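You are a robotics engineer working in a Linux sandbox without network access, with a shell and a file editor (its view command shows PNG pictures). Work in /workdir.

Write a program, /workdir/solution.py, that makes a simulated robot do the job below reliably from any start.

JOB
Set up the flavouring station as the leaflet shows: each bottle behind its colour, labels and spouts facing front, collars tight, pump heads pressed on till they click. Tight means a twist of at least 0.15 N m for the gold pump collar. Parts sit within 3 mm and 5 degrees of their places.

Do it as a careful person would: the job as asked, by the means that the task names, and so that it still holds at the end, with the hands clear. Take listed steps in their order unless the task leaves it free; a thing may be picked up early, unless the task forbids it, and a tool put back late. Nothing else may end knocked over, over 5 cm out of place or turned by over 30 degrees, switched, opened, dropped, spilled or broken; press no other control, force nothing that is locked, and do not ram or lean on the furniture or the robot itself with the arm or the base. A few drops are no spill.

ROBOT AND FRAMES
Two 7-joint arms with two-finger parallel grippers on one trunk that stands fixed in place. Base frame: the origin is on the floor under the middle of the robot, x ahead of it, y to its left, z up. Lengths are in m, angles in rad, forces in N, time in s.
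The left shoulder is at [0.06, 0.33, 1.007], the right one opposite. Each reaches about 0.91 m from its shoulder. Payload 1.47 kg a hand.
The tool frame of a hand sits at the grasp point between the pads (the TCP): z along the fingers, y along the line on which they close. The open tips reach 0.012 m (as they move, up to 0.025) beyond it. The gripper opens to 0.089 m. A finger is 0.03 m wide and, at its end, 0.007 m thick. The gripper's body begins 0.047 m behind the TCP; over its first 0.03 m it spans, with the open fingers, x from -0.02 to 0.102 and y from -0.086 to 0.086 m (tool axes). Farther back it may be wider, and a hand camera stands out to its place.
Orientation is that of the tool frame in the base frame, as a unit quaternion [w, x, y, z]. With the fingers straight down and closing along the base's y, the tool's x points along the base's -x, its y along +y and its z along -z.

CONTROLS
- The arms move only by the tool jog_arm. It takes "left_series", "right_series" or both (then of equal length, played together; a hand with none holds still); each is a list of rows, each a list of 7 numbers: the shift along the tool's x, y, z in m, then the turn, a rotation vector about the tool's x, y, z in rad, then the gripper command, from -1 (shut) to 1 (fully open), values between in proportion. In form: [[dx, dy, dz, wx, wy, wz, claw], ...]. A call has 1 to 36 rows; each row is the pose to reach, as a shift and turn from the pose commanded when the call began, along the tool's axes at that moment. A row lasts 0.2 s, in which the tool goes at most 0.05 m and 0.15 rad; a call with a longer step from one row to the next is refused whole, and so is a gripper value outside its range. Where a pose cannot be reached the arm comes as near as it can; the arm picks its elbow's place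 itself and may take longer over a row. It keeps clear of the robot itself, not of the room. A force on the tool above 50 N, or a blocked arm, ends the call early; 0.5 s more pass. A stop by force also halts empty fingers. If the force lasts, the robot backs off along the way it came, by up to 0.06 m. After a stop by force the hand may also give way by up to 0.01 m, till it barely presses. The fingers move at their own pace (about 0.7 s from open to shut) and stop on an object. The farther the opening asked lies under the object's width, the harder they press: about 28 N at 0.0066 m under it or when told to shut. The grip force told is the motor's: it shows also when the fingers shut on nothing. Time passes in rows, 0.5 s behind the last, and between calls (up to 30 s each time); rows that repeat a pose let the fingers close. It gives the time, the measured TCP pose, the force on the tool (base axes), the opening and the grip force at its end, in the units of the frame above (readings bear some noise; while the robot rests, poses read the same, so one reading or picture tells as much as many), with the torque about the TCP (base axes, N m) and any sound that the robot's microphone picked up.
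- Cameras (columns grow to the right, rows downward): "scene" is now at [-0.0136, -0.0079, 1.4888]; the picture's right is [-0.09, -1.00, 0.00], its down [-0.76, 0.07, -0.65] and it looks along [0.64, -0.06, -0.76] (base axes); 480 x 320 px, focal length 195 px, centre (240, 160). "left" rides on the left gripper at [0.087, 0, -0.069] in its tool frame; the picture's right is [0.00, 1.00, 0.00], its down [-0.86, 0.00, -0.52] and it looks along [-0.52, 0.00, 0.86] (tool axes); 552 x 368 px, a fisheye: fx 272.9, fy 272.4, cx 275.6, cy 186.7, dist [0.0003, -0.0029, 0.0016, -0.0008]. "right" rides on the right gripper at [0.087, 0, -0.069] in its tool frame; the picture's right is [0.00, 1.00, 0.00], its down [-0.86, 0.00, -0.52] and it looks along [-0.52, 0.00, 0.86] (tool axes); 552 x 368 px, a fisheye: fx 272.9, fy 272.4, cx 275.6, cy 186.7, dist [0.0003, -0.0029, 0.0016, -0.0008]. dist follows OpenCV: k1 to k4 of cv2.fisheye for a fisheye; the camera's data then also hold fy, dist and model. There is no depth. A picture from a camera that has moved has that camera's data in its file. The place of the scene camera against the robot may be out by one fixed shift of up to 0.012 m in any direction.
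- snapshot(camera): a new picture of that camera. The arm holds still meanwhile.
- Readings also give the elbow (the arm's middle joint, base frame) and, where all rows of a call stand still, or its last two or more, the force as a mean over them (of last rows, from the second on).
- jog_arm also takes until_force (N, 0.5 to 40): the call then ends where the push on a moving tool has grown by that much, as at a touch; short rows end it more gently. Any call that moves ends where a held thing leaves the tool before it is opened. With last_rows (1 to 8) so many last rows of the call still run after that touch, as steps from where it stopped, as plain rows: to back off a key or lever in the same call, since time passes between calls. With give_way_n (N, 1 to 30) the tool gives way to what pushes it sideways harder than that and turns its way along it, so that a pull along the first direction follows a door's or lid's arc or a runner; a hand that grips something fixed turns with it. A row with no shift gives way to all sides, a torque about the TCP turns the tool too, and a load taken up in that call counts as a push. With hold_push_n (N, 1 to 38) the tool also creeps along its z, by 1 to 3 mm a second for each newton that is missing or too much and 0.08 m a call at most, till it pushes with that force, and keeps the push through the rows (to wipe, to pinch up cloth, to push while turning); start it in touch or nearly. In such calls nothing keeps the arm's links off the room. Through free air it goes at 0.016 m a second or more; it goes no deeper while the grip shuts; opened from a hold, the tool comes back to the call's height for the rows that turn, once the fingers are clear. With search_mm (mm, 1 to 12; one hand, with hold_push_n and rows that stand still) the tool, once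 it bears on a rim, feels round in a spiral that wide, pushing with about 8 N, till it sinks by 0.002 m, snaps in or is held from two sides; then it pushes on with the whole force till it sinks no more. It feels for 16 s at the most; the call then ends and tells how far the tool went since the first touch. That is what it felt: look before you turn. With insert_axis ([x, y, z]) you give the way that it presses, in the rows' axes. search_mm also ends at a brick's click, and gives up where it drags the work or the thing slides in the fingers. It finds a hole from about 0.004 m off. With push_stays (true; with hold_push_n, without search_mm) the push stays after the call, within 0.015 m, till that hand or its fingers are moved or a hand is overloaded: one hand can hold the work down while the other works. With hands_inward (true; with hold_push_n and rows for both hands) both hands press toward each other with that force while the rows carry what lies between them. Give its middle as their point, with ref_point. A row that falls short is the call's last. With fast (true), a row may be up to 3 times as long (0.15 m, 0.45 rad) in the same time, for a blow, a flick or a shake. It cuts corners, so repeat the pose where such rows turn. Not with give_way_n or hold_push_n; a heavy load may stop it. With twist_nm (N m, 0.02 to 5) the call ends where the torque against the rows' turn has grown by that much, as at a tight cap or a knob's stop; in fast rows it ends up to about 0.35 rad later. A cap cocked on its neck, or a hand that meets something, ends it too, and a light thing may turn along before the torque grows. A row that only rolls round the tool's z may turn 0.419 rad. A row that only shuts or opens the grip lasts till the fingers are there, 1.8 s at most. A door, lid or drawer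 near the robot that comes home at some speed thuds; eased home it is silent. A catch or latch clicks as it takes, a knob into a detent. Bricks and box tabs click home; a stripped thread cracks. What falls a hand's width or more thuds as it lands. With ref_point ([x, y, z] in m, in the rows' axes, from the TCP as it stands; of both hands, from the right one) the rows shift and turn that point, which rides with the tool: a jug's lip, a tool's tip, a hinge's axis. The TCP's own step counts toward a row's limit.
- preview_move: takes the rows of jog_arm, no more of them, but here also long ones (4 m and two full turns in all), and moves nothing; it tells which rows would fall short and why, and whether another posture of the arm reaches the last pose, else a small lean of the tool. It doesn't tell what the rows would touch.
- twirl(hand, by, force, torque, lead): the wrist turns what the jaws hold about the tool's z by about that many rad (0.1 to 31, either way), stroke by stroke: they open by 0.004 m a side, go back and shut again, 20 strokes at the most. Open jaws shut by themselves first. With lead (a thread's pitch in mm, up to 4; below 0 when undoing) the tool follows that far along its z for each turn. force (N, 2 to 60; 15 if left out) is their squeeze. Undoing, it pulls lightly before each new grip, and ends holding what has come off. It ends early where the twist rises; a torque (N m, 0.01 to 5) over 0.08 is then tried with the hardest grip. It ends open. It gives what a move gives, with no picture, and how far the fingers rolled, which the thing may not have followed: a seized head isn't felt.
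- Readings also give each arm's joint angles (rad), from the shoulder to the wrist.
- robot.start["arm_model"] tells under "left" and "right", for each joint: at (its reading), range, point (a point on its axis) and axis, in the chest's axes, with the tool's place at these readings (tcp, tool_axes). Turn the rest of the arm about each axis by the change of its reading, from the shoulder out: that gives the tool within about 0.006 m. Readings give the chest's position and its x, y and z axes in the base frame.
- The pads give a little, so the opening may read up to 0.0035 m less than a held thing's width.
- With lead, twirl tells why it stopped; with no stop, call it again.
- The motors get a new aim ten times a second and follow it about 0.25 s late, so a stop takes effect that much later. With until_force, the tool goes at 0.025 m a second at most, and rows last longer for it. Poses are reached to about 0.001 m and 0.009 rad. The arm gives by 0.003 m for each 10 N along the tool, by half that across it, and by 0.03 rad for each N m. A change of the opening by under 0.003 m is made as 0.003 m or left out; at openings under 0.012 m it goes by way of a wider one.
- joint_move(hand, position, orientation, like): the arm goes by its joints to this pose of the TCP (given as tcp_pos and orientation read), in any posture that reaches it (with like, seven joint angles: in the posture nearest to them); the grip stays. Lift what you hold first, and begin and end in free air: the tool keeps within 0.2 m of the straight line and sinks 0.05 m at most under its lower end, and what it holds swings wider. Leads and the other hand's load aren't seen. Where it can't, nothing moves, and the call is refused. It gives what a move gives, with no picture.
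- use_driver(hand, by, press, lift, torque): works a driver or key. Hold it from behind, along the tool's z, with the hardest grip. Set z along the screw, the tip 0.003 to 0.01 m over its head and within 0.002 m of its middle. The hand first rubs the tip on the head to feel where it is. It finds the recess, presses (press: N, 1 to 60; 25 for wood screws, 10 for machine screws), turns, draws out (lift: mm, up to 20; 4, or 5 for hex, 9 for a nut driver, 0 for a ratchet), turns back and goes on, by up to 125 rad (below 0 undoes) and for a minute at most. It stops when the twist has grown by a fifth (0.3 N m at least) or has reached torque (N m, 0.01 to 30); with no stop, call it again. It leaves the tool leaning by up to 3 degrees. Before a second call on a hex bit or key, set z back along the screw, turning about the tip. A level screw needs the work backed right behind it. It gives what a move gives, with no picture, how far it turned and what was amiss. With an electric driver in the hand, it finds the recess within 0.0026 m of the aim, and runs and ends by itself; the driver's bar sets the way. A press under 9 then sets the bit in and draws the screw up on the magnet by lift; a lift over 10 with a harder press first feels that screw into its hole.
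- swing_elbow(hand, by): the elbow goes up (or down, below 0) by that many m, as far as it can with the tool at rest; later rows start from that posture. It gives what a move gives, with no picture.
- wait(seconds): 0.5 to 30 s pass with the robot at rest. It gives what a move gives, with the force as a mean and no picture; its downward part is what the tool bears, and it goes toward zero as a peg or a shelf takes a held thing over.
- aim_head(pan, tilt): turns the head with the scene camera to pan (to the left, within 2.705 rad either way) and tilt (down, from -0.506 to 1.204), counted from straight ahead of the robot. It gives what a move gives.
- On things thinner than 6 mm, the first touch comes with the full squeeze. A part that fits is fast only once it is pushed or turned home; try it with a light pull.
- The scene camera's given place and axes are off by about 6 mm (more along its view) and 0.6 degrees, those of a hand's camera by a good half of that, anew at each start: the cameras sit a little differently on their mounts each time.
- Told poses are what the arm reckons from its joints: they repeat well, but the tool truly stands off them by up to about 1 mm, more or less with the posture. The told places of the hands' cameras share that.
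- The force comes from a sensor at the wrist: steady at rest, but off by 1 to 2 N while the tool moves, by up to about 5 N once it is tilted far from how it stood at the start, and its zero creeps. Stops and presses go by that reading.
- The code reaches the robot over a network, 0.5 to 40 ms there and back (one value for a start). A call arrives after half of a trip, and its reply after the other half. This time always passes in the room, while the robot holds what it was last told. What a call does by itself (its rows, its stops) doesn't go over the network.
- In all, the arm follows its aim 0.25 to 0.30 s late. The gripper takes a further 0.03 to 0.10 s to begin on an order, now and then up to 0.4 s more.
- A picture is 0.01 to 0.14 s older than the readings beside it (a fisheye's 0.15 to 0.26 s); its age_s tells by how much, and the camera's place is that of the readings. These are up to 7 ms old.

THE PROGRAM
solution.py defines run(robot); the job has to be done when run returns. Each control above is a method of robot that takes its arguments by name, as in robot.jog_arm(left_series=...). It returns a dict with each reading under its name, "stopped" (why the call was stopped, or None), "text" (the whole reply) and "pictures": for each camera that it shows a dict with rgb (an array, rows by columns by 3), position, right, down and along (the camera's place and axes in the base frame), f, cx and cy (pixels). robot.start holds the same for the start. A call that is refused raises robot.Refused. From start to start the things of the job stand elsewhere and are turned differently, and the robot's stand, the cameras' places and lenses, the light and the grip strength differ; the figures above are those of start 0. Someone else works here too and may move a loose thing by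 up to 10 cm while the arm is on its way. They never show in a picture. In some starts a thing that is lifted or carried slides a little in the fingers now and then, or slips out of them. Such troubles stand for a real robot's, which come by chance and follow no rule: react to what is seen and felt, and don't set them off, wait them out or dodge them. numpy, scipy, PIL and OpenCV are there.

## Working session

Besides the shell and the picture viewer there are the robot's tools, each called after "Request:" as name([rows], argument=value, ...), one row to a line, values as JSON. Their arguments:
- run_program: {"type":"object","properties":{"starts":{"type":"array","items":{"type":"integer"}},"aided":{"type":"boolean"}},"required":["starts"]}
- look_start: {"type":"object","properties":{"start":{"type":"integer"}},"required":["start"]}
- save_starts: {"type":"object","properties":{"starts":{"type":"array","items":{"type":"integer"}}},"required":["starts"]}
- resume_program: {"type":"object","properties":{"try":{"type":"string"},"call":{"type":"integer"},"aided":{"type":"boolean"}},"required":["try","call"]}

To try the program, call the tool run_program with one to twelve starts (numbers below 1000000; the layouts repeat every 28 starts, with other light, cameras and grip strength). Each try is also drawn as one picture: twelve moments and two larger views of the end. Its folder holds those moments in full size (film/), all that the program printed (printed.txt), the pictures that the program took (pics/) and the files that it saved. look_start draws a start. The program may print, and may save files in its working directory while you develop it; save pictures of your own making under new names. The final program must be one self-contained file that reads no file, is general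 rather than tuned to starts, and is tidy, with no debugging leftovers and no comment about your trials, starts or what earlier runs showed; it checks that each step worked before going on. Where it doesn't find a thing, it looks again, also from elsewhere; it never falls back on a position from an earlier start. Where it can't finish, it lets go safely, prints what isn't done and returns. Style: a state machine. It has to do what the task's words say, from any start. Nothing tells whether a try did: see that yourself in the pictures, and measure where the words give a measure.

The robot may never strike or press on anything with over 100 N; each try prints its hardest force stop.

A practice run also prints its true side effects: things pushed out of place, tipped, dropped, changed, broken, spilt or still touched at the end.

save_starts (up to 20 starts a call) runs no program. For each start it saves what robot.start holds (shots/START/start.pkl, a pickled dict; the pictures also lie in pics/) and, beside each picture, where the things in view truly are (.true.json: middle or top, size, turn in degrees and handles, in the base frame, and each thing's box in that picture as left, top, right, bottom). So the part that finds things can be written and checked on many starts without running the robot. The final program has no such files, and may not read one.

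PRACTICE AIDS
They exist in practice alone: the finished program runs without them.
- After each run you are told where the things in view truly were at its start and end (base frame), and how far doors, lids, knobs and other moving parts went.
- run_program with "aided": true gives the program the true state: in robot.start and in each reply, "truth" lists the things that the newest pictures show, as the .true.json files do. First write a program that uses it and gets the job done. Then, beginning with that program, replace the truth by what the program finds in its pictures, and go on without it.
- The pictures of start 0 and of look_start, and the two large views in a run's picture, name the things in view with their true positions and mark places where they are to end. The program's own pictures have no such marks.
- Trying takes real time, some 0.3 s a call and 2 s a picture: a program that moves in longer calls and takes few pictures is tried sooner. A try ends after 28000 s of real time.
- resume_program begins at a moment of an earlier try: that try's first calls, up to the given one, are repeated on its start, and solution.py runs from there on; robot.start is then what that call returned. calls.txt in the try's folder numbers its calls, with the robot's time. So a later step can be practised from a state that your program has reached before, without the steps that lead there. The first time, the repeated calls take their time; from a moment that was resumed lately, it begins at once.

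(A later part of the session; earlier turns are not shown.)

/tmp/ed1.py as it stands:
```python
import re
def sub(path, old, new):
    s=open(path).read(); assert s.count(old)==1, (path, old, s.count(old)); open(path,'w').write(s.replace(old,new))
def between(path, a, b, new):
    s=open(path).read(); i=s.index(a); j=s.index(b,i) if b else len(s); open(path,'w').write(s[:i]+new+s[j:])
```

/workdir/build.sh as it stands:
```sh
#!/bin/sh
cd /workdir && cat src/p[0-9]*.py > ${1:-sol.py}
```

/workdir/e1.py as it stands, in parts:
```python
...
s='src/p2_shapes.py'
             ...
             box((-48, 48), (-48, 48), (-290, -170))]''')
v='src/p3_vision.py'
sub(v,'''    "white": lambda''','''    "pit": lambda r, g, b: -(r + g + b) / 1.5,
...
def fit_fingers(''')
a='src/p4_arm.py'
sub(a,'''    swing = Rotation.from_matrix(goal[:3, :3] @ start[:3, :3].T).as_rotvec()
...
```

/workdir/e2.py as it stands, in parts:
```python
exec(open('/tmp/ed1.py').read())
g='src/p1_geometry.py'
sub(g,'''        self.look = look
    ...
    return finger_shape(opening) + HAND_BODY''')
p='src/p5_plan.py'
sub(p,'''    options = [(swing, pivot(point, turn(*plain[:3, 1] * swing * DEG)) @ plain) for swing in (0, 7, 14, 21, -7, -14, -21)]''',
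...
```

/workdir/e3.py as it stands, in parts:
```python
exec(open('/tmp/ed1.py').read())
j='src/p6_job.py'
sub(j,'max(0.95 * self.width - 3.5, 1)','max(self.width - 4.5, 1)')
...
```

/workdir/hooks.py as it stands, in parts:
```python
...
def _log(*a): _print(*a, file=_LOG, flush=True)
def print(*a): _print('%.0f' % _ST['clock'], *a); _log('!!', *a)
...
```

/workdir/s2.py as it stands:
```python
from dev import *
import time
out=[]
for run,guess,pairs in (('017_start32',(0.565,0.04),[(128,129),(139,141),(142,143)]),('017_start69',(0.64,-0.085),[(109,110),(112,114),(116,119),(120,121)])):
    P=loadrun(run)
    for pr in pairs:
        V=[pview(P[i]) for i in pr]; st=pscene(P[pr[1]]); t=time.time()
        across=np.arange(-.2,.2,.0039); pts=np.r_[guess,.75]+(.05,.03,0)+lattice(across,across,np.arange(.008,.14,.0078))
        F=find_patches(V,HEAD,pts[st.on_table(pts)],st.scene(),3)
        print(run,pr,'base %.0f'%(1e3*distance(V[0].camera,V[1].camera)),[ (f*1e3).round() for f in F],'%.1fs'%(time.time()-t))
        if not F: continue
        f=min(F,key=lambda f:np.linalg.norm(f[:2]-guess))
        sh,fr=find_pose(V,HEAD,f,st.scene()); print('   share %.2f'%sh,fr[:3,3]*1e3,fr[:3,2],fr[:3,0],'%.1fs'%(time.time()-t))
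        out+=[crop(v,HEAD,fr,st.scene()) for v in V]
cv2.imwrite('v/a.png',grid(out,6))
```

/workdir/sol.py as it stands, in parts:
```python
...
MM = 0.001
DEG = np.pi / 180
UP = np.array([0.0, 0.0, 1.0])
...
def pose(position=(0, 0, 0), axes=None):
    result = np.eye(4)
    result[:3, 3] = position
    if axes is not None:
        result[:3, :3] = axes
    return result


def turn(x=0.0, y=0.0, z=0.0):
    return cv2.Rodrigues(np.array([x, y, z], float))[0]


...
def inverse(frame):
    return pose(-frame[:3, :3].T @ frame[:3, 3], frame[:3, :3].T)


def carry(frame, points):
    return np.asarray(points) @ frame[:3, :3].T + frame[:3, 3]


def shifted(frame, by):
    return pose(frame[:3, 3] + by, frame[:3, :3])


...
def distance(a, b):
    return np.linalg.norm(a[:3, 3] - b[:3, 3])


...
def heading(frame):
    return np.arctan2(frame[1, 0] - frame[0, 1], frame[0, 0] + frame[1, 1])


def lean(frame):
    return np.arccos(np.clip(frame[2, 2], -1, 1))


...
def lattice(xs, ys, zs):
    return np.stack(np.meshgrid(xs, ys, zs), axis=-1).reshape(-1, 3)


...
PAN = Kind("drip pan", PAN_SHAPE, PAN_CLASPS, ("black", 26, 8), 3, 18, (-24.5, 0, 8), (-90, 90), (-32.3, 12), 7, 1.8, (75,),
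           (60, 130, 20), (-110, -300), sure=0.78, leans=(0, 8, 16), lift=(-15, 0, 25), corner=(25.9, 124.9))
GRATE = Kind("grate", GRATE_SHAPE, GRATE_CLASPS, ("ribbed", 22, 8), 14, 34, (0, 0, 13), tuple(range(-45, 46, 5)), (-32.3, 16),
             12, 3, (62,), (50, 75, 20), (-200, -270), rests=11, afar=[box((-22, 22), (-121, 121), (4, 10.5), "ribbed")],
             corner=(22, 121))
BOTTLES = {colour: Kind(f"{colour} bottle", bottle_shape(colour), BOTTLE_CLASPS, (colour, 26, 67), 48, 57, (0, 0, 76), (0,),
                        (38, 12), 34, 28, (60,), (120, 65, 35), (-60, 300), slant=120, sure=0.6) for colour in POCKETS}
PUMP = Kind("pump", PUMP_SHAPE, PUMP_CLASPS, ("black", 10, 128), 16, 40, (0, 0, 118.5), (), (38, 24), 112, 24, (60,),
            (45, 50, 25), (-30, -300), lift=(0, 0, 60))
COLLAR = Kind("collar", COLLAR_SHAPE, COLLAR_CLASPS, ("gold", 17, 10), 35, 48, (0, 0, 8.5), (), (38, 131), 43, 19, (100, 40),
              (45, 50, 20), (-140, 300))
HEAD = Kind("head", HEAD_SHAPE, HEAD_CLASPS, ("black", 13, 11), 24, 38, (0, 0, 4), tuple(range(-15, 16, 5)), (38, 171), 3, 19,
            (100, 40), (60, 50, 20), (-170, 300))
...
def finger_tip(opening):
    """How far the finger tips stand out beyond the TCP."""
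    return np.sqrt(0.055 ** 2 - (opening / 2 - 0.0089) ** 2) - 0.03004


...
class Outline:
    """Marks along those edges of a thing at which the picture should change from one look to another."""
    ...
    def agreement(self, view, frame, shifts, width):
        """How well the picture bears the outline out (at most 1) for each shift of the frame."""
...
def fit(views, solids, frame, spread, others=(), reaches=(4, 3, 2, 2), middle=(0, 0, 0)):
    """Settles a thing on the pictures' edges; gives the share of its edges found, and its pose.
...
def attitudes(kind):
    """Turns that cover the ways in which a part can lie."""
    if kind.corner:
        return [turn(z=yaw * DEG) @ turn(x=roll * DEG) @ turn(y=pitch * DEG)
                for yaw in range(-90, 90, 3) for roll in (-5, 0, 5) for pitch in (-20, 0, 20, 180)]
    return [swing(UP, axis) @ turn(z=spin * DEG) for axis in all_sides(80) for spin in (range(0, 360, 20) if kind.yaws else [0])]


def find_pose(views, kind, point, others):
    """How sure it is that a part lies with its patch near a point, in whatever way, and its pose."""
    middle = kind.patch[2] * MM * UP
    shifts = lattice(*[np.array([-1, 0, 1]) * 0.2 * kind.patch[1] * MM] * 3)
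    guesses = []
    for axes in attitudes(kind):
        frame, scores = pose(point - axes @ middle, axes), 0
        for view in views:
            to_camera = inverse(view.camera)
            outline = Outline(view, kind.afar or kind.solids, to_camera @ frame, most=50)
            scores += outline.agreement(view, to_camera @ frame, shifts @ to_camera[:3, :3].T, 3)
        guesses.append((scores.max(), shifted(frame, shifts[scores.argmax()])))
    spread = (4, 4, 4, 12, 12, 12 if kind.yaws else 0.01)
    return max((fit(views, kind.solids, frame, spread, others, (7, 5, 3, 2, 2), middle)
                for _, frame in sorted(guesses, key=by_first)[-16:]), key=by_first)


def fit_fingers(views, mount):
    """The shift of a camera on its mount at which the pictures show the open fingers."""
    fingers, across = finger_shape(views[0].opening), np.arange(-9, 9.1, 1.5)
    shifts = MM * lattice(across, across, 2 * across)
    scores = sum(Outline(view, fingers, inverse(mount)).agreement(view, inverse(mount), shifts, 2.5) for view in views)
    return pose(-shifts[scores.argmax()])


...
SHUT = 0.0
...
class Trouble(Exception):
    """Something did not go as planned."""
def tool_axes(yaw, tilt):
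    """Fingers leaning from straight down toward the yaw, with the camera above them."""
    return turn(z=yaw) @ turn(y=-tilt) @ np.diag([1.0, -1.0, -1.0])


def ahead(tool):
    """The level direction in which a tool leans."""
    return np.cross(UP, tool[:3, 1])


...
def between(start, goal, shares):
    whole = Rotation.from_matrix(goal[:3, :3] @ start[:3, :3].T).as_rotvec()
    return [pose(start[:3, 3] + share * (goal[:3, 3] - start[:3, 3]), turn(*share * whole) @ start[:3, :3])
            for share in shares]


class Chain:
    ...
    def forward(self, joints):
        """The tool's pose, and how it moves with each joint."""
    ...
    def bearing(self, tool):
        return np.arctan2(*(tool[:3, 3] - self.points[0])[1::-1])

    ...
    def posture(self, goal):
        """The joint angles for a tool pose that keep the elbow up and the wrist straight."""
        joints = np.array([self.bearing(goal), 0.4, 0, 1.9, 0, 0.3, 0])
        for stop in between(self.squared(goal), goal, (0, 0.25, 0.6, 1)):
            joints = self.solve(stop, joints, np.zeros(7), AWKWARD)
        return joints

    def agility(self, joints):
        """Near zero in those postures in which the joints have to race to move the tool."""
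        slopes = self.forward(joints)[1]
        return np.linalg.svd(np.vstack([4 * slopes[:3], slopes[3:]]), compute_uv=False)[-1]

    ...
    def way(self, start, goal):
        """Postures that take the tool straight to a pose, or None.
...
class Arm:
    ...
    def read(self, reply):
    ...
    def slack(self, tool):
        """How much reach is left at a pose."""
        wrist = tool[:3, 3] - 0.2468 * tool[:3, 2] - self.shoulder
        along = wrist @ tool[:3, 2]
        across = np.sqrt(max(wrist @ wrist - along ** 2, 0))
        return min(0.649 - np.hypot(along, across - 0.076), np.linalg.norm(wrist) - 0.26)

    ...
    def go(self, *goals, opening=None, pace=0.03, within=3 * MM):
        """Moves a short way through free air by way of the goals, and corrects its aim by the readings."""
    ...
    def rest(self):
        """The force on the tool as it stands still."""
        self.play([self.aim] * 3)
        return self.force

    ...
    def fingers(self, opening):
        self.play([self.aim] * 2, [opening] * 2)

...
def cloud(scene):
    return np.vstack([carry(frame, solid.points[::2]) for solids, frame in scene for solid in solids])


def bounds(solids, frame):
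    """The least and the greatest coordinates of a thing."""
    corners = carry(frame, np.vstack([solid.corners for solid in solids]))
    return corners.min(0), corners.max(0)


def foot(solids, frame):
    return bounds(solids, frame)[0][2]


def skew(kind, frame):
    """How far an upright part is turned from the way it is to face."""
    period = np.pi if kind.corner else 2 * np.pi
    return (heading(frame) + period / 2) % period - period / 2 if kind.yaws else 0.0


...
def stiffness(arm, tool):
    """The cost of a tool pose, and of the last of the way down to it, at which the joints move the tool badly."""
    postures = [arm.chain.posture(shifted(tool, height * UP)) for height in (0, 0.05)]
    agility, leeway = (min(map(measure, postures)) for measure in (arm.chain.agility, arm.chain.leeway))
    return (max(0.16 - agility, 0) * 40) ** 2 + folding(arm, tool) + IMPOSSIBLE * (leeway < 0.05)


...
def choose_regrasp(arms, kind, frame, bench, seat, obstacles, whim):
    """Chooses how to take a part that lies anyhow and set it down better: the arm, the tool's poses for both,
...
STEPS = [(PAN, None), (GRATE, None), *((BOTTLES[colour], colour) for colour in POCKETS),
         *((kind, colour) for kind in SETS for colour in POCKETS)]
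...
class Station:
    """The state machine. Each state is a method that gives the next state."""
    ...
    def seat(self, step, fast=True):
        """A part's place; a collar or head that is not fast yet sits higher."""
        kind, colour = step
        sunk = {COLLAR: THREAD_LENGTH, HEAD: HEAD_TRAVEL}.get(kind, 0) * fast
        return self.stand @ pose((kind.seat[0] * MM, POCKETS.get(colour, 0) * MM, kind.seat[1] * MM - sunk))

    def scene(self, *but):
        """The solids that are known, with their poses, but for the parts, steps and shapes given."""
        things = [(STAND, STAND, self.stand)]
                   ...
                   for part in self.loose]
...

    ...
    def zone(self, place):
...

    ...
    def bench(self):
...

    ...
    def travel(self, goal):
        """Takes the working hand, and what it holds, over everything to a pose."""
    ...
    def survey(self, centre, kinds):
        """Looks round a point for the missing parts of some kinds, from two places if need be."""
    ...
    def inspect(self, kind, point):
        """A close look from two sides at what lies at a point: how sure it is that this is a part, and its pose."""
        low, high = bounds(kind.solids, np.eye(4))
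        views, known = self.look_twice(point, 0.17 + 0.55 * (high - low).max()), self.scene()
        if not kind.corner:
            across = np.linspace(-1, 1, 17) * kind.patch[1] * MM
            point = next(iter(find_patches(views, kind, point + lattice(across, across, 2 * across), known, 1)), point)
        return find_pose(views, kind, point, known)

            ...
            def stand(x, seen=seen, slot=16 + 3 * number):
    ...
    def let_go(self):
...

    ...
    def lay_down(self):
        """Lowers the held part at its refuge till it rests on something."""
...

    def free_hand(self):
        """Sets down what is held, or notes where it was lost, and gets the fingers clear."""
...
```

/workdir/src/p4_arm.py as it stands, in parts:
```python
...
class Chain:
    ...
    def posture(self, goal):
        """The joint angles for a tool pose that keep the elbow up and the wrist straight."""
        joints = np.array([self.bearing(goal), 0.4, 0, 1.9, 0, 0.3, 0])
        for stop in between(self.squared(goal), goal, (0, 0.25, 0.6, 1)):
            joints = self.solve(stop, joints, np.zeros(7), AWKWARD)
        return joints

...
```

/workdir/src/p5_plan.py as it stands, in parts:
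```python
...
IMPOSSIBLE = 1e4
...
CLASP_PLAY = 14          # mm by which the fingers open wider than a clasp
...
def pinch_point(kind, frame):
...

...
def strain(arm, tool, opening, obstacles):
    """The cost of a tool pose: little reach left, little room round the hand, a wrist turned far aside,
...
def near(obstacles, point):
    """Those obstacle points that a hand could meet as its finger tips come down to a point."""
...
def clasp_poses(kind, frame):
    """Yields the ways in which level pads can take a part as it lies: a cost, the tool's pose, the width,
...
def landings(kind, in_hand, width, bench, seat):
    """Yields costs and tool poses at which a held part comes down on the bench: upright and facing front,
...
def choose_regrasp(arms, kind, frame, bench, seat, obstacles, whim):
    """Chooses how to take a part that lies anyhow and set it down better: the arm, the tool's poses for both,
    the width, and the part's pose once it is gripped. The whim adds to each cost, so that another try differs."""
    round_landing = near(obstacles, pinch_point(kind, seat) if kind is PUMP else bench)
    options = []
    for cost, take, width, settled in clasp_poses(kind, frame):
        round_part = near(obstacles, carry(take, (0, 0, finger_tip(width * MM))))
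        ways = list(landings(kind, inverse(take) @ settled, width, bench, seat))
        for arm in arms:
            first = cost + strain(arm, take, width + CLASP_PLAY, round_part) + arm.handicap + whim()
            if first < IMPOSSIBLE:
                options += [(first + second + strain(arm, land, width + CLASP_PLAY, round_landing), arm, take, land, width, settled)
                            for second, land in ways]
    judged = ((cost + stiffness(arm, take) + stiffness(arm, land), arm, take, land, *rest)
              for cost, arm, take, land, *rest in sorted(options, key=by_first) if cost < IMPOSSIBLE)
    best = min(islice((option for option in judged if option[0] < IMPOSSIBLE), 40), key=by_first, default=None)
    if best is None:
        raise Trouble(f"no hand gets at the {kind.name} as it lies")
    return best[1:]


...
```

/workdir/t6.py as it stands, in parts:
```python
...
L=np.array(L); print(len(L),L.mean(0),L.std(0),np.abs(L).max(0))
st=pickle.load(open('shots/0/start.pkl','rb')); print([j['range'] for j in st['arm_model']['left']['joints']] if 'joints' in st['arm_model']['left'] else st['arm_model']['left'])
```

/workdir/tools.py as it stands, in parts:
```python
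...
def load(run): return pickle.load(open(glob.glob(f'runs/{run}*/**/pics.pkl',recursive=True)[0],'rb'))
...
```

View /workdir/v/a.png

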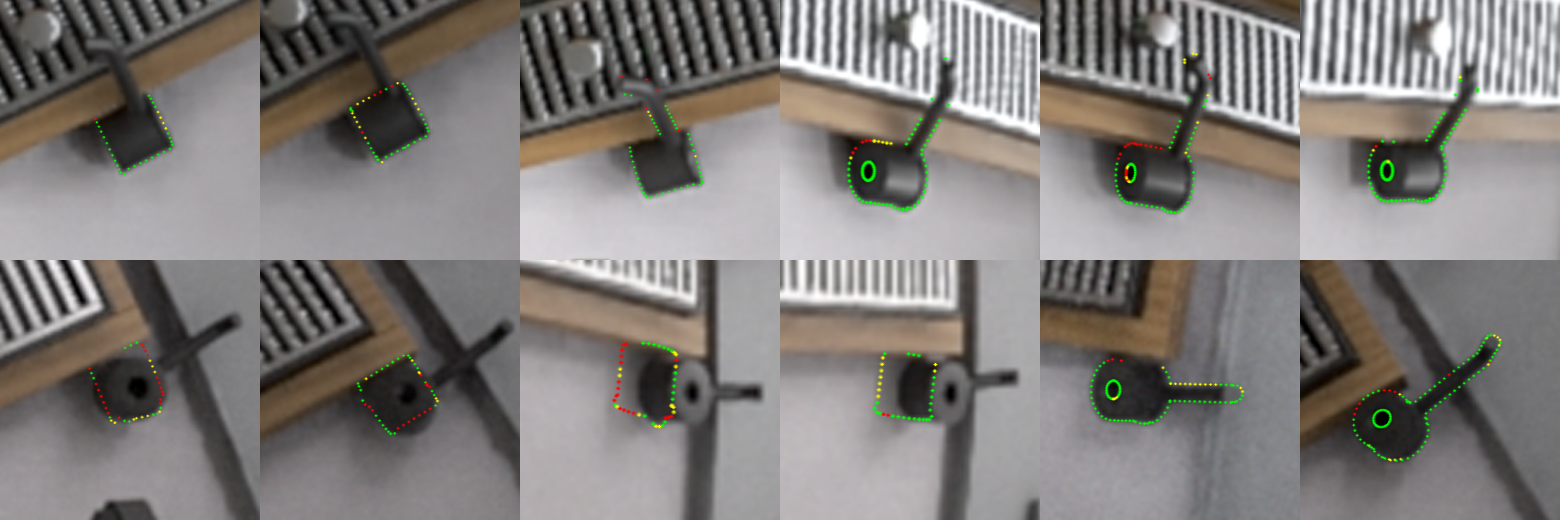

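```bash
cd /workdir && cat > e4.py <<'E'
exec(open('/tmp/ed1.py').read())
p='src/p5_plan.py'
t=open(p).read(); blk=t[t.index('def bounds'):t.index('def skew')]; open(p,'w').write(t.replace(blk,''))
g='src/p1_geometry.py'
open(g,'a').write('\n\n'+blk.rstrip('\n')+'\n')
v='src/p3_vision.py'
between(v,'def find_pose','def fit_fingers','''def find_pose(views, kind, point, others, table):
    """How sure it is that a part lies with its patch near a point, in whatever way, and its pose."""
    middle, play = kind.patch[2] * MM * UP, 0.2 * kind.patch[1] * MM
    shifts = lattice(*[(-play, 0, play)] * 3)
    guesses = []
    for axes in attitudes(kind):
        frame, scores = pose(point - axes @ middle, axes), 0
        if foot(kind.solids, frame) > table - 0.02:
            for view in views:
                to_camera = inverse(view.camera)
                outline = Outline(view, kind.afar or kind.solids, to_camera @ frame, most=50)
                scores += outline.agreement(view, to_camera @ frame, shifts @ to_camera[:3, :3].T, 3)
            guesses.append((scores.max(), shifted(frame, shifts[scores.argmax()])))
    spread = (4, 4, 4, 12, 12, 12 if kind.yaws else 0.01)
    found = [fit(views, kind.solids, frame, spread, others, (7, 5, 3, 2, 2), middle)
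             for _, frame in sorted(guesses, key=by_first)[-16:]]
    return max(((share, frame) for share, frame in found if foot(kind.solids, frame) > table - 5 * MM),
               key=by_first, default=(0, pose(point)))


''')
sub('src/p6_job.py','find_pose(views, kind, point, known)','find_pose(views, kind, point, known, self.stand[2, 3])')
E
python3 e4.py && cat > drill.py <<'E'


# ======== drop drill (development only)
class Drill(Station):
    PLAN = 'h c h c h h bo po bg pg g n'
    def __init__(s, robot):
        super().__init__(robot)
        s.rng = np.random.default_rng(int(abs(robot.start['left_tcp_pos'][0] + robot.start['right_tcp_pos'][1]) * 1e4))
        col = dict(o='orange', g='green', r='red', b='blue')
        s.plan = [dict(h=(HEAD, 'green'), c=(COLLAR, 'green'), g=(GRATE, None), n=(PAN, None))[w] if len(w) == 1 else ((BOTTLES[col[w[1]]] if w[0] == 'b' else PUMP), col[w[1]]) for w in s.PLAN.split()]
        s.dropped = False
    step = property(lambda s: s.plan[0] if s.plan else None)
    def calibrate(s):
        r = Station.calibrate(s); s.survey(s.zone(COLLAR.zone), [COLLAR, HEAD]); s.survey(s.zone(GRATE.zone), [GRATE, PAN]); return r
    def advance(s, word):
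        print('DRILL', s.step[0].name, word, 'setbacks', s.setbacks); s.plan.pop(0); s.dropped = False; s.part = s.last = s.in_hand = None; s.setbacks = s.balks = 0
        for a in s.arms: a.handicap = 0
        return s.choose
    def bring(s):
        arm, kind, u = s.arm, s.part.kind, s.rng.uniform
        if not s.dropped:
            s.dropped, s.origin = True, s.part.frame
            small = kind in (HEAD, COLLAR); side = np.sign(s.part.frame[1, 3] - s.stand[1, 3])
            x, y = (u(-150, -70), u(-100, 100)) if small else (u(-150, -120), side * u(0, 200))
            z = u(60, 190) if small else u(60, 140) if kind is PUMP else u(40, 70)
            a = 35 if small else 8
            tool = s.stand @ pose(np.array([x, y, z]) * MM) @ inverse(s.in_hand)
            s.travel(shifted(tool, 0.02 * UP)); arm.go(pose(tool[:3, 3], turn(u(-a, a) * DEG, u(-a, a / 3) * DEG, 0) @ tool[:3, :3]))
            _log('DROP', kind.name, round(x), round(y), round(z)); arm.fingers(0.07); arm.rest(); arm.fingers(SHUT)
            raise Trouble('drill drop')
        if kind is PUMP or kind in BOTTLES.values(): return Station.bring(s)
        back = s.origin @ inverse(s.in_hand)
        if kind.corner: back = s.refuge if kind is PAN else s.stand @ pose((-0.12, -0.3, 0.004)) @ inverse(s.in_hand) if 0 else back
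        s.refuge = back; s.lay_down(); s.let_go(); s.part.frame = s.origin; s.part.touched = False
        return s.advance('OK')
    def tick_off(s):
        s.loose.remove(s.part); s.done.append(s.step); return s.advance('OK')
    def seek(s):
        r = Station.seek(s)
        return s.give_up if r == s.choose else r
    def give_up(s):
        try: s.free_hand()
        except Exception as e: print('free', e)
        if s.step[0] in BOTTLES.values() and len(s.plan) > 1 and s.plan[1][0] is PUMP: s.plan.pop(1)
        if s.part in s.loose: s.part.kind = copy(s.part.kind)
        return s.advance('FAILED')
E
cat > mkd.sh <<'E'
#!/bin/sh
# drill build: ./mkd.sh 'h c ...'
cd /workdir && ./build.sh && cat sol.py hooks.py drill.py > solution.py && [ -n "$1" ] && echo "Drill.PLAN = '$1'" >> solution.py; python3 -c "import solution"
E
chmod +x mkd.sh; ./mkd.sh 'h c bo po' && sed -i 's/st.scene()); print/st.scene(),.75); print/' s2.py && python3 s2.py | cut -c1-120
cat > s3.py <<'E'
from dev import *
import time,sys
class R: start=pickle.load(open('shots/0/start.pkl','rb'))
rng=np.random.default_rng(int(sys.argv[1]))
d=lambda T:'yaw %4.0f tilt %3.0f'%(np.arctan2(*ahead(T)[1::-1])/DEG,np.arctan2(T[:3,2]@ahead(T),-T[2,2])/DEG)
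for kind,rots in ((HEAD,[(90,0),(-90,0),(180,0),(0,0)]),(COLLAR,[(90,0),(180,0)]),(PUMP,[(88,0)]*3),(BOTTLES['red'],[(90,0),(0,90),(0,0)]),(PAN,[(0,10)]),(GRATE,[(0,10)])):
  for a,b in rots:
    st=Station(R); st.stand=st.layout=pose((rng.uniform(.64,.74),rng.uniform(-.09,.1),.75)); st.done=STEPS[:[s[0] for s in STEPS].index(kind)]
    F=pose(axes=turn(z=rng.uniform(-3.14,3.14) if not kind.corner else .3)@turn(x=a*DEG)@turn(y=b*DEG)); lo,hi=bounds(kind.solids,F)
    F=shifted(F,carry(st.stand,(rng.uniform(-.19,-.14),rng.uniform(-.15,.15),0))-np.r_[(lo+hi)[:2]/2,lo[2]]); t=time.time()
    for k in range(3):
        try: arm,take,land,w,settled=choose_regrasp(st.arms,kind,F,st.bench[:3,3],st.seat(st.step),cloud(st.scene()),lambda:0)
        except Trouble as e: print(kind.name,e); break
        L=land@inverse(take)@settled
        q0=arm.chain.posture(shifted(take,.2*UP)); way=[arm.chain.way(a_,b_) for a_,b_ in ((arm.chain.posture(arm.home),shifted(take,.2*UP)),(q0,shifted(take,.04*UP)),(q0,shifted(land,.2*UP)),(arm.chain.posture(shifted(land,.2*UP)),shifted(land,.05*UP)))]
        print(kind.name[:6],a,b,arm.name[0],'w',w,d(take),'->',d(land),'lean %.0f head %.0f fall %.0f'%(lean(L)/DEG,heading(L)/DEG,1e3*(foot(kind.solids,L)-.75)),[w and len(w) for w in way],'stiff %.0f %.0f'%(stiffness(arm,take),stiffness(arm,land)),'%.0fs'%(time.time()-t))
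        F=shifted(L,(.75-foot(kind.solids,L))*UP)
        if lean(L)<.1 and abs(skew(kind,L))<.5: break
E
python3 s3.py 0
```

```text
017_start32 (128, 129) base 80 [array([555.,  45., 774.]), array([665.,  53., 820.]), array([661., -17., 820.])] 0.5s
   share 0.94 [554.79  31.28 764.55] [ 0.    1.   -0.03] [-0.01 -0.03 -1.  ] 4.9s
017_start32 (139, 141) base 368 [array([555.,  45., 766.]), array([637.,  14., 781.]), array([645., 248., 852.])] 0.3s
   share 0.92 [554.84  53.85 764.8 ] [ 0.04 -1.   -0.04] [-0.77 -0.01 -0.64] 4.5s
017_start32 (142, 143) base 152 [array([555.,  45., 766.]), array([551.,  77., 781.]), array([555., -95., 758.])] 0.3s
   share 0.89 [554.91  53.36 763.38] [ 0.03 -1.   -0.01] [-0.77 -0.02 -0.64] 4.6s
017_start69 (109, 110) base 105 [array([646., -56., 781.]), array([755.,  53., 828.]), array([771.,  49., 797.])] 0.4s
   share 0.65 [648.37 -74.55 771.91] [ 0.01  0.92 -0.39] [ 0.14 -0.38 -0.91] 5.3s
017_start69 (112, 114) base 64 [array([650., -56., 758.]), array([646., -29., 781.]), array([642.,   6., 805.])] 0.4s
   share 0.74 [654.53 -55.88 756.83] [-0.74 -0.47  0.49] [ 0.15 -0.82 -0.56] 4.4s
017_start69 (116, 119) base 232 [array([650., -64., 766.]), array([728., -64., 781.]), array([724., 135., 789.])] 0.4s
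   share 0.95 [645.25 -64.66 775.51] [ 0.04 -0.16 -0.99] [-0.11  0.98 -0.16] 4.6s
017_start69 (120, 121) base 271 [] 0.3s
head 90 0 l w 67 yaw  -75 tilt  65 -> yaw   90 tilt -25 lean 0 head -0 fall 6 [4, None, 6, 1] stiff 0 0 18s
head -90 0 l w 67 yaw   -7 tilt  75 -> yaw  -80 tilt -15 lean 0 head 10 fall 4 [5, 2, None, 1] stiff 0 0 13s
head 180 0 r w 67 yaw   39 tilt  75 -> yaw   40 tilt -15 lean 90 head 130 fall 2 [5, 2, 8, 1] stiff 0 0 13s
head 180 0 r w 67 yaw   40 tilt  75 -> yaw  -80 tilt -15 lean 0 head 10 fall 4 [6, 2, 6, 1] stiff 0 0 27s
head 0 0 l w 24 yaw   15 tilt   5 -> yaw    0 tilt   5 lean 0 head 0 fall 0 [4, 1, 1, 1] stiff 0 0 14s
collar 90 0 l w 35.5 yaw  -29 tilt -15 -> yaw  -40 tilt  75 lean 0 head 50 fall 6 [4, 1, None, None] stiff 0 0 28s
collar 180 0 l w 35.5 yaw  -22 tilt -15 -> yaw  -20 tilt  75 lean 90 head -35 fall 0 [3, 1, None, None] stiff 0 0 62s
collar 180 0 l w 35.5 yaw  -20 tilt -15 -> yaw  -30 tilt  75 lean 0 head -45 fall 6 [4, 1, 7, 2] stiff 0 0 87s
pump 88 0 r w 16 yaw  139 tilt -25 -> yaw   30 tilt  63 lean 1 head 120 fall 24 [4, 1, 4, 1] stiff 0 0 3s
pump 88 0 r w 17 yaw   50 tilt -15 -> yaw   40 tilt  72 lean 1 head 130 fall 24 [4, 1, 5, 1] stiff 0 0 4s
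pump 88 0 l w 17 yaw  -56 tilt  -5 -> yaw  -20 tilt  82 lean 0 head 70 fall 24 [5, 1, 4, 1] stiff 0 0 3s
red bo 90 0 l w 48 yaw  -46 tilt -15 -> yaw  -80 tilt  75 lean 0 head 10 fall 0 [5, 1, None, None] stiff 0 0 6s
red bo 0 90 r w 48 yaw  135 tilt -25 -> yaw    0 tilt  65 lean 0 head -0 fall 0 [4, 1, 8, 1] stiff 0 0 9s
red bo 0 0 r w 48 yaw  107 tilt  15 -> yaw    0 tilt  15 lean 0 head 0 fall -0 [2, 2, 2, 1] stiff 0 0 8s
drip p 0 10 l w 3 yaw  -73 tilt  25 -> yaw  -80 tilt  25 lean 0 head 10 fall 0 [4, 2, 1, 1] stiff 0 0 3s
grate 0 10 l w 14 yaw  -12 tilt  15 -> yaw  -30 tilt  23 lean 1 head 0 fall 0 [2, 2, 1, 1] stiff 0 0 11s
```

```bash
cd /workdir && cat > s4.py <<'E'
from dev import *
class R: start=pickle.load(open('shots/0/start.pkl','rb'))
a=Station(R).arms[0]; c=a.chain
for x,y in ((.5,0),(.6,0),(.5,.1)):
  for yaw,tilt in ((-35,75),(-35,65),(-75,70),(10,70)):
    print(x,y,yaw,tilt,'bearing %.0f'%(c.bearing(pose((x,y,0)))/DEG))
    for z in (.765,.85,.97):
        T=pose((x,y,z),tool_axes(yaw*DEG,tilt*DEG)); q=c.posture(T); print('    ',z,q,'miss %.0f slack %.0f ag %.2f'%(1e3*distance(c.forward(q)[0],T),1e3*a.slack(T),c.agility(q)))
E
python3 s4.py | head -48
```

```text
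0.5 0 -35 75 bearing -37
     0.765 [ 0.66  1.05  0.01  2.28  0.05 -1.5  -0.  ] miss 0 slack 99 ag 0.49
     0.85 [ 0.67  0.74  0.    2.46  0.06 -1.37  0.  ] miss 0 slack 65 ag 0.44
     0.97 [-0.86 -1.6   1.54  2.52  2.76  0.89 -1.29] miss 1 slack 53 ag 0.40
0.5 0 -35 65 bearing -37
     0.765 [ 0.67  0.89 -0.    2.38  0.06 -1.26  0.01] miss 0 slack 94 ag 0.44
     0.85 [ 0.68  0.57 -0.01  2.53  0.06 -1.09  0.  ] miss 0 slack 71 ag 0.37
     0.97 [-0.89 -1.55  1.45  2.5   2.42  0.97 -1.15] miss 4 slack 73 ag 0.42
0.5 0 -75 70 bearing -37
     0.765 [ 0.71  1.17 -0.54  1.95 -0.88 -1.54  0.39] miss 0 slack 165 ag 0.45
     0.85 [ 0.53  0.83 -0.36  2.1  -1.1  -1.33  0.36] miss 0 slack 141 ag 0.39
     0.97 [ 0.36  0.05  0.03  2.33  1.8   0.87 -2.34] miss 0 slack 137 ag 0.40
0.5 0 10 70 bearing -37
     0.765 [ 0.46  1.36  0.78  1.75  0.85 -1.73 -0.58] miss 0 slack 195 ag 0.43
     0.85 [ 0.52  1.04  0.71  1.9   1.09 -1.61 -0.56] miss 0 slack 173 ag 0.42
     0.97 [-0.84 -1.14  1.59  2.39 -0.09  0.14  1.41] miss 0 slack 169 ag 0.47
0.6 0 -35 75 bearing -31
     0.765 [ 0.52  1.1  -0.02  2.01 -0.1  -1.27  0.02] miss 0 slack 174 ag 0.47
     0.85 [ 0.5   0.82  0.    2.18 -0.11 -1.17  0.01] miss 0 slack 146 ag 0.43
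     0.97 [ 0.47  0.45  0.03  2.3  -0.13 -0.92  0.04] miss 0 slack 136 ag 0.33
0.6 0 -35 65 bearing -31
     0.765 [ 0.49  0.95  0.01  2.1  -0.11 -1.04  0.  ] miss 0 slack 172 ag 0.41
     0.85 [ 0.47  0.68  0.03  2.23 -0.12 -0.91  0.01] miss 0 slack 153 ag 0.35
     0.97 [ 0.43  0.33  0.07  2.31 -0.16 -0.63  0.06] miss 0 slack 155 ag 0.23
0.6 0 -75 70 bearing -31
     0.765 [ 0.61  1.39 -0.69  1.4  -0.87 -1.49  0.74] miss 0 slack 196 ag 0.32
     0.85 [ 0.63  1.15 -0.69  1.54 -1.01 -1.46  0.79] miss 0 slack 217 ag 0.34
     0.97 [ 0.62  0.87 -0.68  1.57 -1.23 -1.38  0.96] miss 0 slack 224 ag 0.32
0.6 0 10 70 bearing -31
     0.765 [ 0.49  1.35  0.64  1.46  0.87 -1.45 -0.7 ] miss 0 slack 201 ag 0.34
     0.85 [ 0.49  1.1   0.62  1.61  1.03 -1.41 -0.74] miss 0 slack 223 ag 0.35
     0.97 [ 0.51  0.81  0.61  1.63  1.24 -1.31 -0.92] miss 0 slack 226 ag 0.32
0.5 0.1 -35 75 bearing -28
     0.765 [ 0.45  1.06 -0.08  2.41 -0.21 -1.65 -0.  ] miss 0 slack 57 ag 0.49
     0.85 [ 0.38  0.73 -0.02  2.61 -0.24 -1.5  -0.04] miss 0 slack 18 ag 0.42
     0.97 [ 0.31  0.19  0.02  2.77 -0.3  -1.14  0.05] miss 0 slack 3 ag 0.31
0.5 0.1 -35 65 bearing -28
     0.765 [ 0.38  0.89 -0.01  2.52 -0.22 -1.4  -0.06] miss 0 slack 49 ag 0.43
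     0.85 [ 0.32  0.53  0.03  2.69 -0.24 -1.21 -0.04] miss 0 slack 21 ag 0.36
     0.97 [-0.72 -0.65  1.2   2.6   2.39  0.63 -2.  ] miss 1 slack 24 ag 0.31
0.5 0.1 -75 70 bearing -28
     0.765 [ 0.78  1.43 -0.88  1.94 -0.76 -1.92  0.54] miss 0 slack 151 ag 0.50
     0.85 [ 0.58  0.95 -0.67  2.12 -1.17 -1.64  0.38] miss 0 slack 127 ag 0.46
     0.97 [ 0.28  0.47 -0.37  2.16 -1.5  -1.31  0.58] miss 0 slack 123 ag 0.39
0.5 0.1 10 70 bearing -28
     0.765 [ 0.38  1.16  0.56  2.15  0.86 -1.67 -0.27] miss 0 slack 118 ag 0.49
     0.85 [ 0.7   0.73  0.28  2.33  1.13 -1.34 -0.18] miss 0 slack 91 ag 0.40
     0.97 [ 0.86  0.34  0.16  2.36  1.35 -1.14 -0.48] miss 0 slack 87 ag 0.34
```

```bash
cd /workdir && cat > e5.py <<'E'
exec(open('/tmp/ed1.py').read())
sub('src/p4_arm.py','np.array([self.bearing(goal), 0.4,','np.array([self.bearing(goal) * self.axes[0, 2], 0.4,')
p='src/p5_plan.py'
between(p,'''    round_landing = near(''','''    judged = (''','''    takes, options = [], []
    for cost, take, width, settled in clasp_poses(kind, frame):
        round_part = near(obstacles, carry(take, (0, 0, finger_tip(width * MM))))
        firsts = [(cost + strain(arm, take, width + CLASP_PLAY, round_part) + arm.handicap + whim(), arm) for arm in arms]
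        if min(firsts, key=by_first)[0] < IMPOSSIBLE:
            ways = sorted(landings(kind, inverse(take) @ settled, width, bench, seat), key=by_first)
            takes += [(first + ways[0][0], first, arm, take, ways, width, settled) for first, arm in firsts]
    round_landing = near(obstacles, pinch_point(kind, seat) if kind is PUMP else bench)
    for _, first, arm, take, ways, width, settled in sorted(takes, key=by_first)[:40]:
        options += [(first + second + strain(arm, land, width + CLASP_PLAY, round_landing), arm, take, land, width, settled)
                    for second, land in ways]
''')
E
python3 e5.py; ./build.sh; python3 -c "
import pickle;s=pickle.load(open('shots/0/start.pkl','rb'));print(s['arm_model']['left']['axis'][0],s['arm_model']['right']['axis'][0])"; python3 s4.py | grep 0.97; python3 s3.py 0
```

```text
[0.0, 0.0, -1.0] [0.0, 0.0, 1.0]
     0.97 [ 0.69  0.29 -0.01  2.61  0.07 -1.06 -0.02] miss 0 slack 53 ag 0.33
     0.97 [ 0.7   0.13 -0.01  2.61  0.09 -0.74 -0.04] miss 0 slack 73 ag 0.23
     0.97 [ 0.41  0.47 -0.26  2.13 -1.33 -1.14  0.6 ] miss 0 slack 137 ag 0.33
     0.97 [ 0.69  0.62  0.51  1.94  1.4  -1.36 -0.71] miss 0 slack 169 ag 0.37
     0.97 [ 0.47  0.45  0.03  2.3  -0.13 -0.92  0.04] miss 0 slack 136 ag 0.33
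     0.97 [ 0.43  0.33  0.07  2.31 -0.16 -0.63  0.06] miss 0 slack 155 ag 0.23
     0.97 [ 0.62  0.87 -0.68  1.57 -1.23 -1.38  0.96] miss 0 slack 224 ag 0.32
     0.97 [ 0.51  0.81  0.61  1.63  1.24 -1.31 -0.92] miss 0 slack 226 ag 0.32
     0.97 [ 0.31  0.19  0.02  2.77 -0.3  -1.14  0.05] miss 0 slack 3 ag 0.31
     0.97 [ 0.3   0.01  0.    2.77 -0.39 -0.8   0.15] miss 0 slack 24 ag 0.22
     0.97 [ 0.28  0.47 -0.37  2.16 -1.5  -1.31  0.58] miss 0 slack 123 ag 0.39
     0.97 [ 0.86  0.34  0.16  2.36  1.35 -1.14 -0.48] miss 0 slack 87 ag 0.34
head 90 0 l w 67 yaw  -75 tilt  65 -> yaw   90 tilt -25 lean 0 head -0 fall 6 [9, 1, 10, 1] stiff 0 0 11s
head -90 0 l w 67 yaw   -7 tilt  75 -> yaw  -80 tilt -15 lean 0 head 10 fall 4 [5, 2, None, 1] stiff 0 0 10s
head 180 0 r w 67 yaw   39 tilt  75 -> yaw   40 tilt -15 lean 90 head 130 fall 2 [5, 2, 8, 1] stiff 0 0 8s
head 180 0 r w 67 yaw   40 tilt  75 -> yaw  -80 tilt -15 lean 0 head 10 fall 4 [6, 2, 6, 1] stiff 0 0 17s
head 0 0 l w 24 yaw   15 tilt   5 -> yaw    0 tilt   5 lean 0 head 0 fall 0 [4, 1, 1, 1] stiff 0 0 8s
collar 90 0 l w 35.5 yaw  -29 tilt -15 -> yaw  -40 tilt  75 lean 0 head 50 fall 6 [4, 1, 7, 2] stiff 0 0 11s
collar 180 0 l w 35.5 yaw  -22 tilt -15 -> yaw  -20 tilt  75 lean 90 head -35 fall 0 [3, 1, 7, 2] stiff 0 0 11s
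collar 180 0 l w 35.5 yaw  -20 tilt -15 -> yaw  -30 tilt  75 lean 0 head -45 fall 6 [4, 1, 7, 2] stiff 0 0 21s
pump 88 0 r w 16 yaw  139 tilt -25 -> yaw   30 tilt  63 lean 1 head 120 fall 24 [4, 1, 4, 1] stiff 0 0 3s
pump 88 0 r w 17 yaw   50 tilt -15 -> yaw   40 tilt  72 lean 1 head 130 fall 24 [4, 1, 5, 1] stiff 0 0 3s
pump 88 0 l w 17 yaw  -56 tilt  -5 -> yaw  -20 tilt  82 lean 0 head 70 fall 24 [5, 1, 4, 1] stiff 0 0 3s
red bo 90 0 l w 48 yaw  -46 tilt -15 -> yaw  -80 tilt  75 lean 0 head 10 fall 0 [5, 1, 10, 1] stiff 0 0 5s
red bo 0 90 r w 48 yaw  135 tilt -25 -> yaw    0 tilt  65 lean 0 head -0 fall 0 [4, 1, 8, 1] stiff 0 0 8s
red bo 0 0 r w 48 yaw  107 tilt  15 -> yaw    0 tilt  15 lean 0 head 0 fall -0 [2, 2, 2, 1] stiff 0 0 5s
drip p 0 10 l w 3 yaw  -73 tilt  25 -> yaw  -80 tilt  25 lean 0 head 10 fall 0 [4, 2, 1, 1] stiff 0 0 2s
grate 0 10 l w 14 yaw  -12 tilt  15 -> yaw  -30 tilt  23 lean 1 head 0 fall 0 [2, 2, 1, 1] stiff 0 0 3s
```

```bash
cd /workdir && ./mkd.sh 'h c h bo po'
```

```text
(no output)
```

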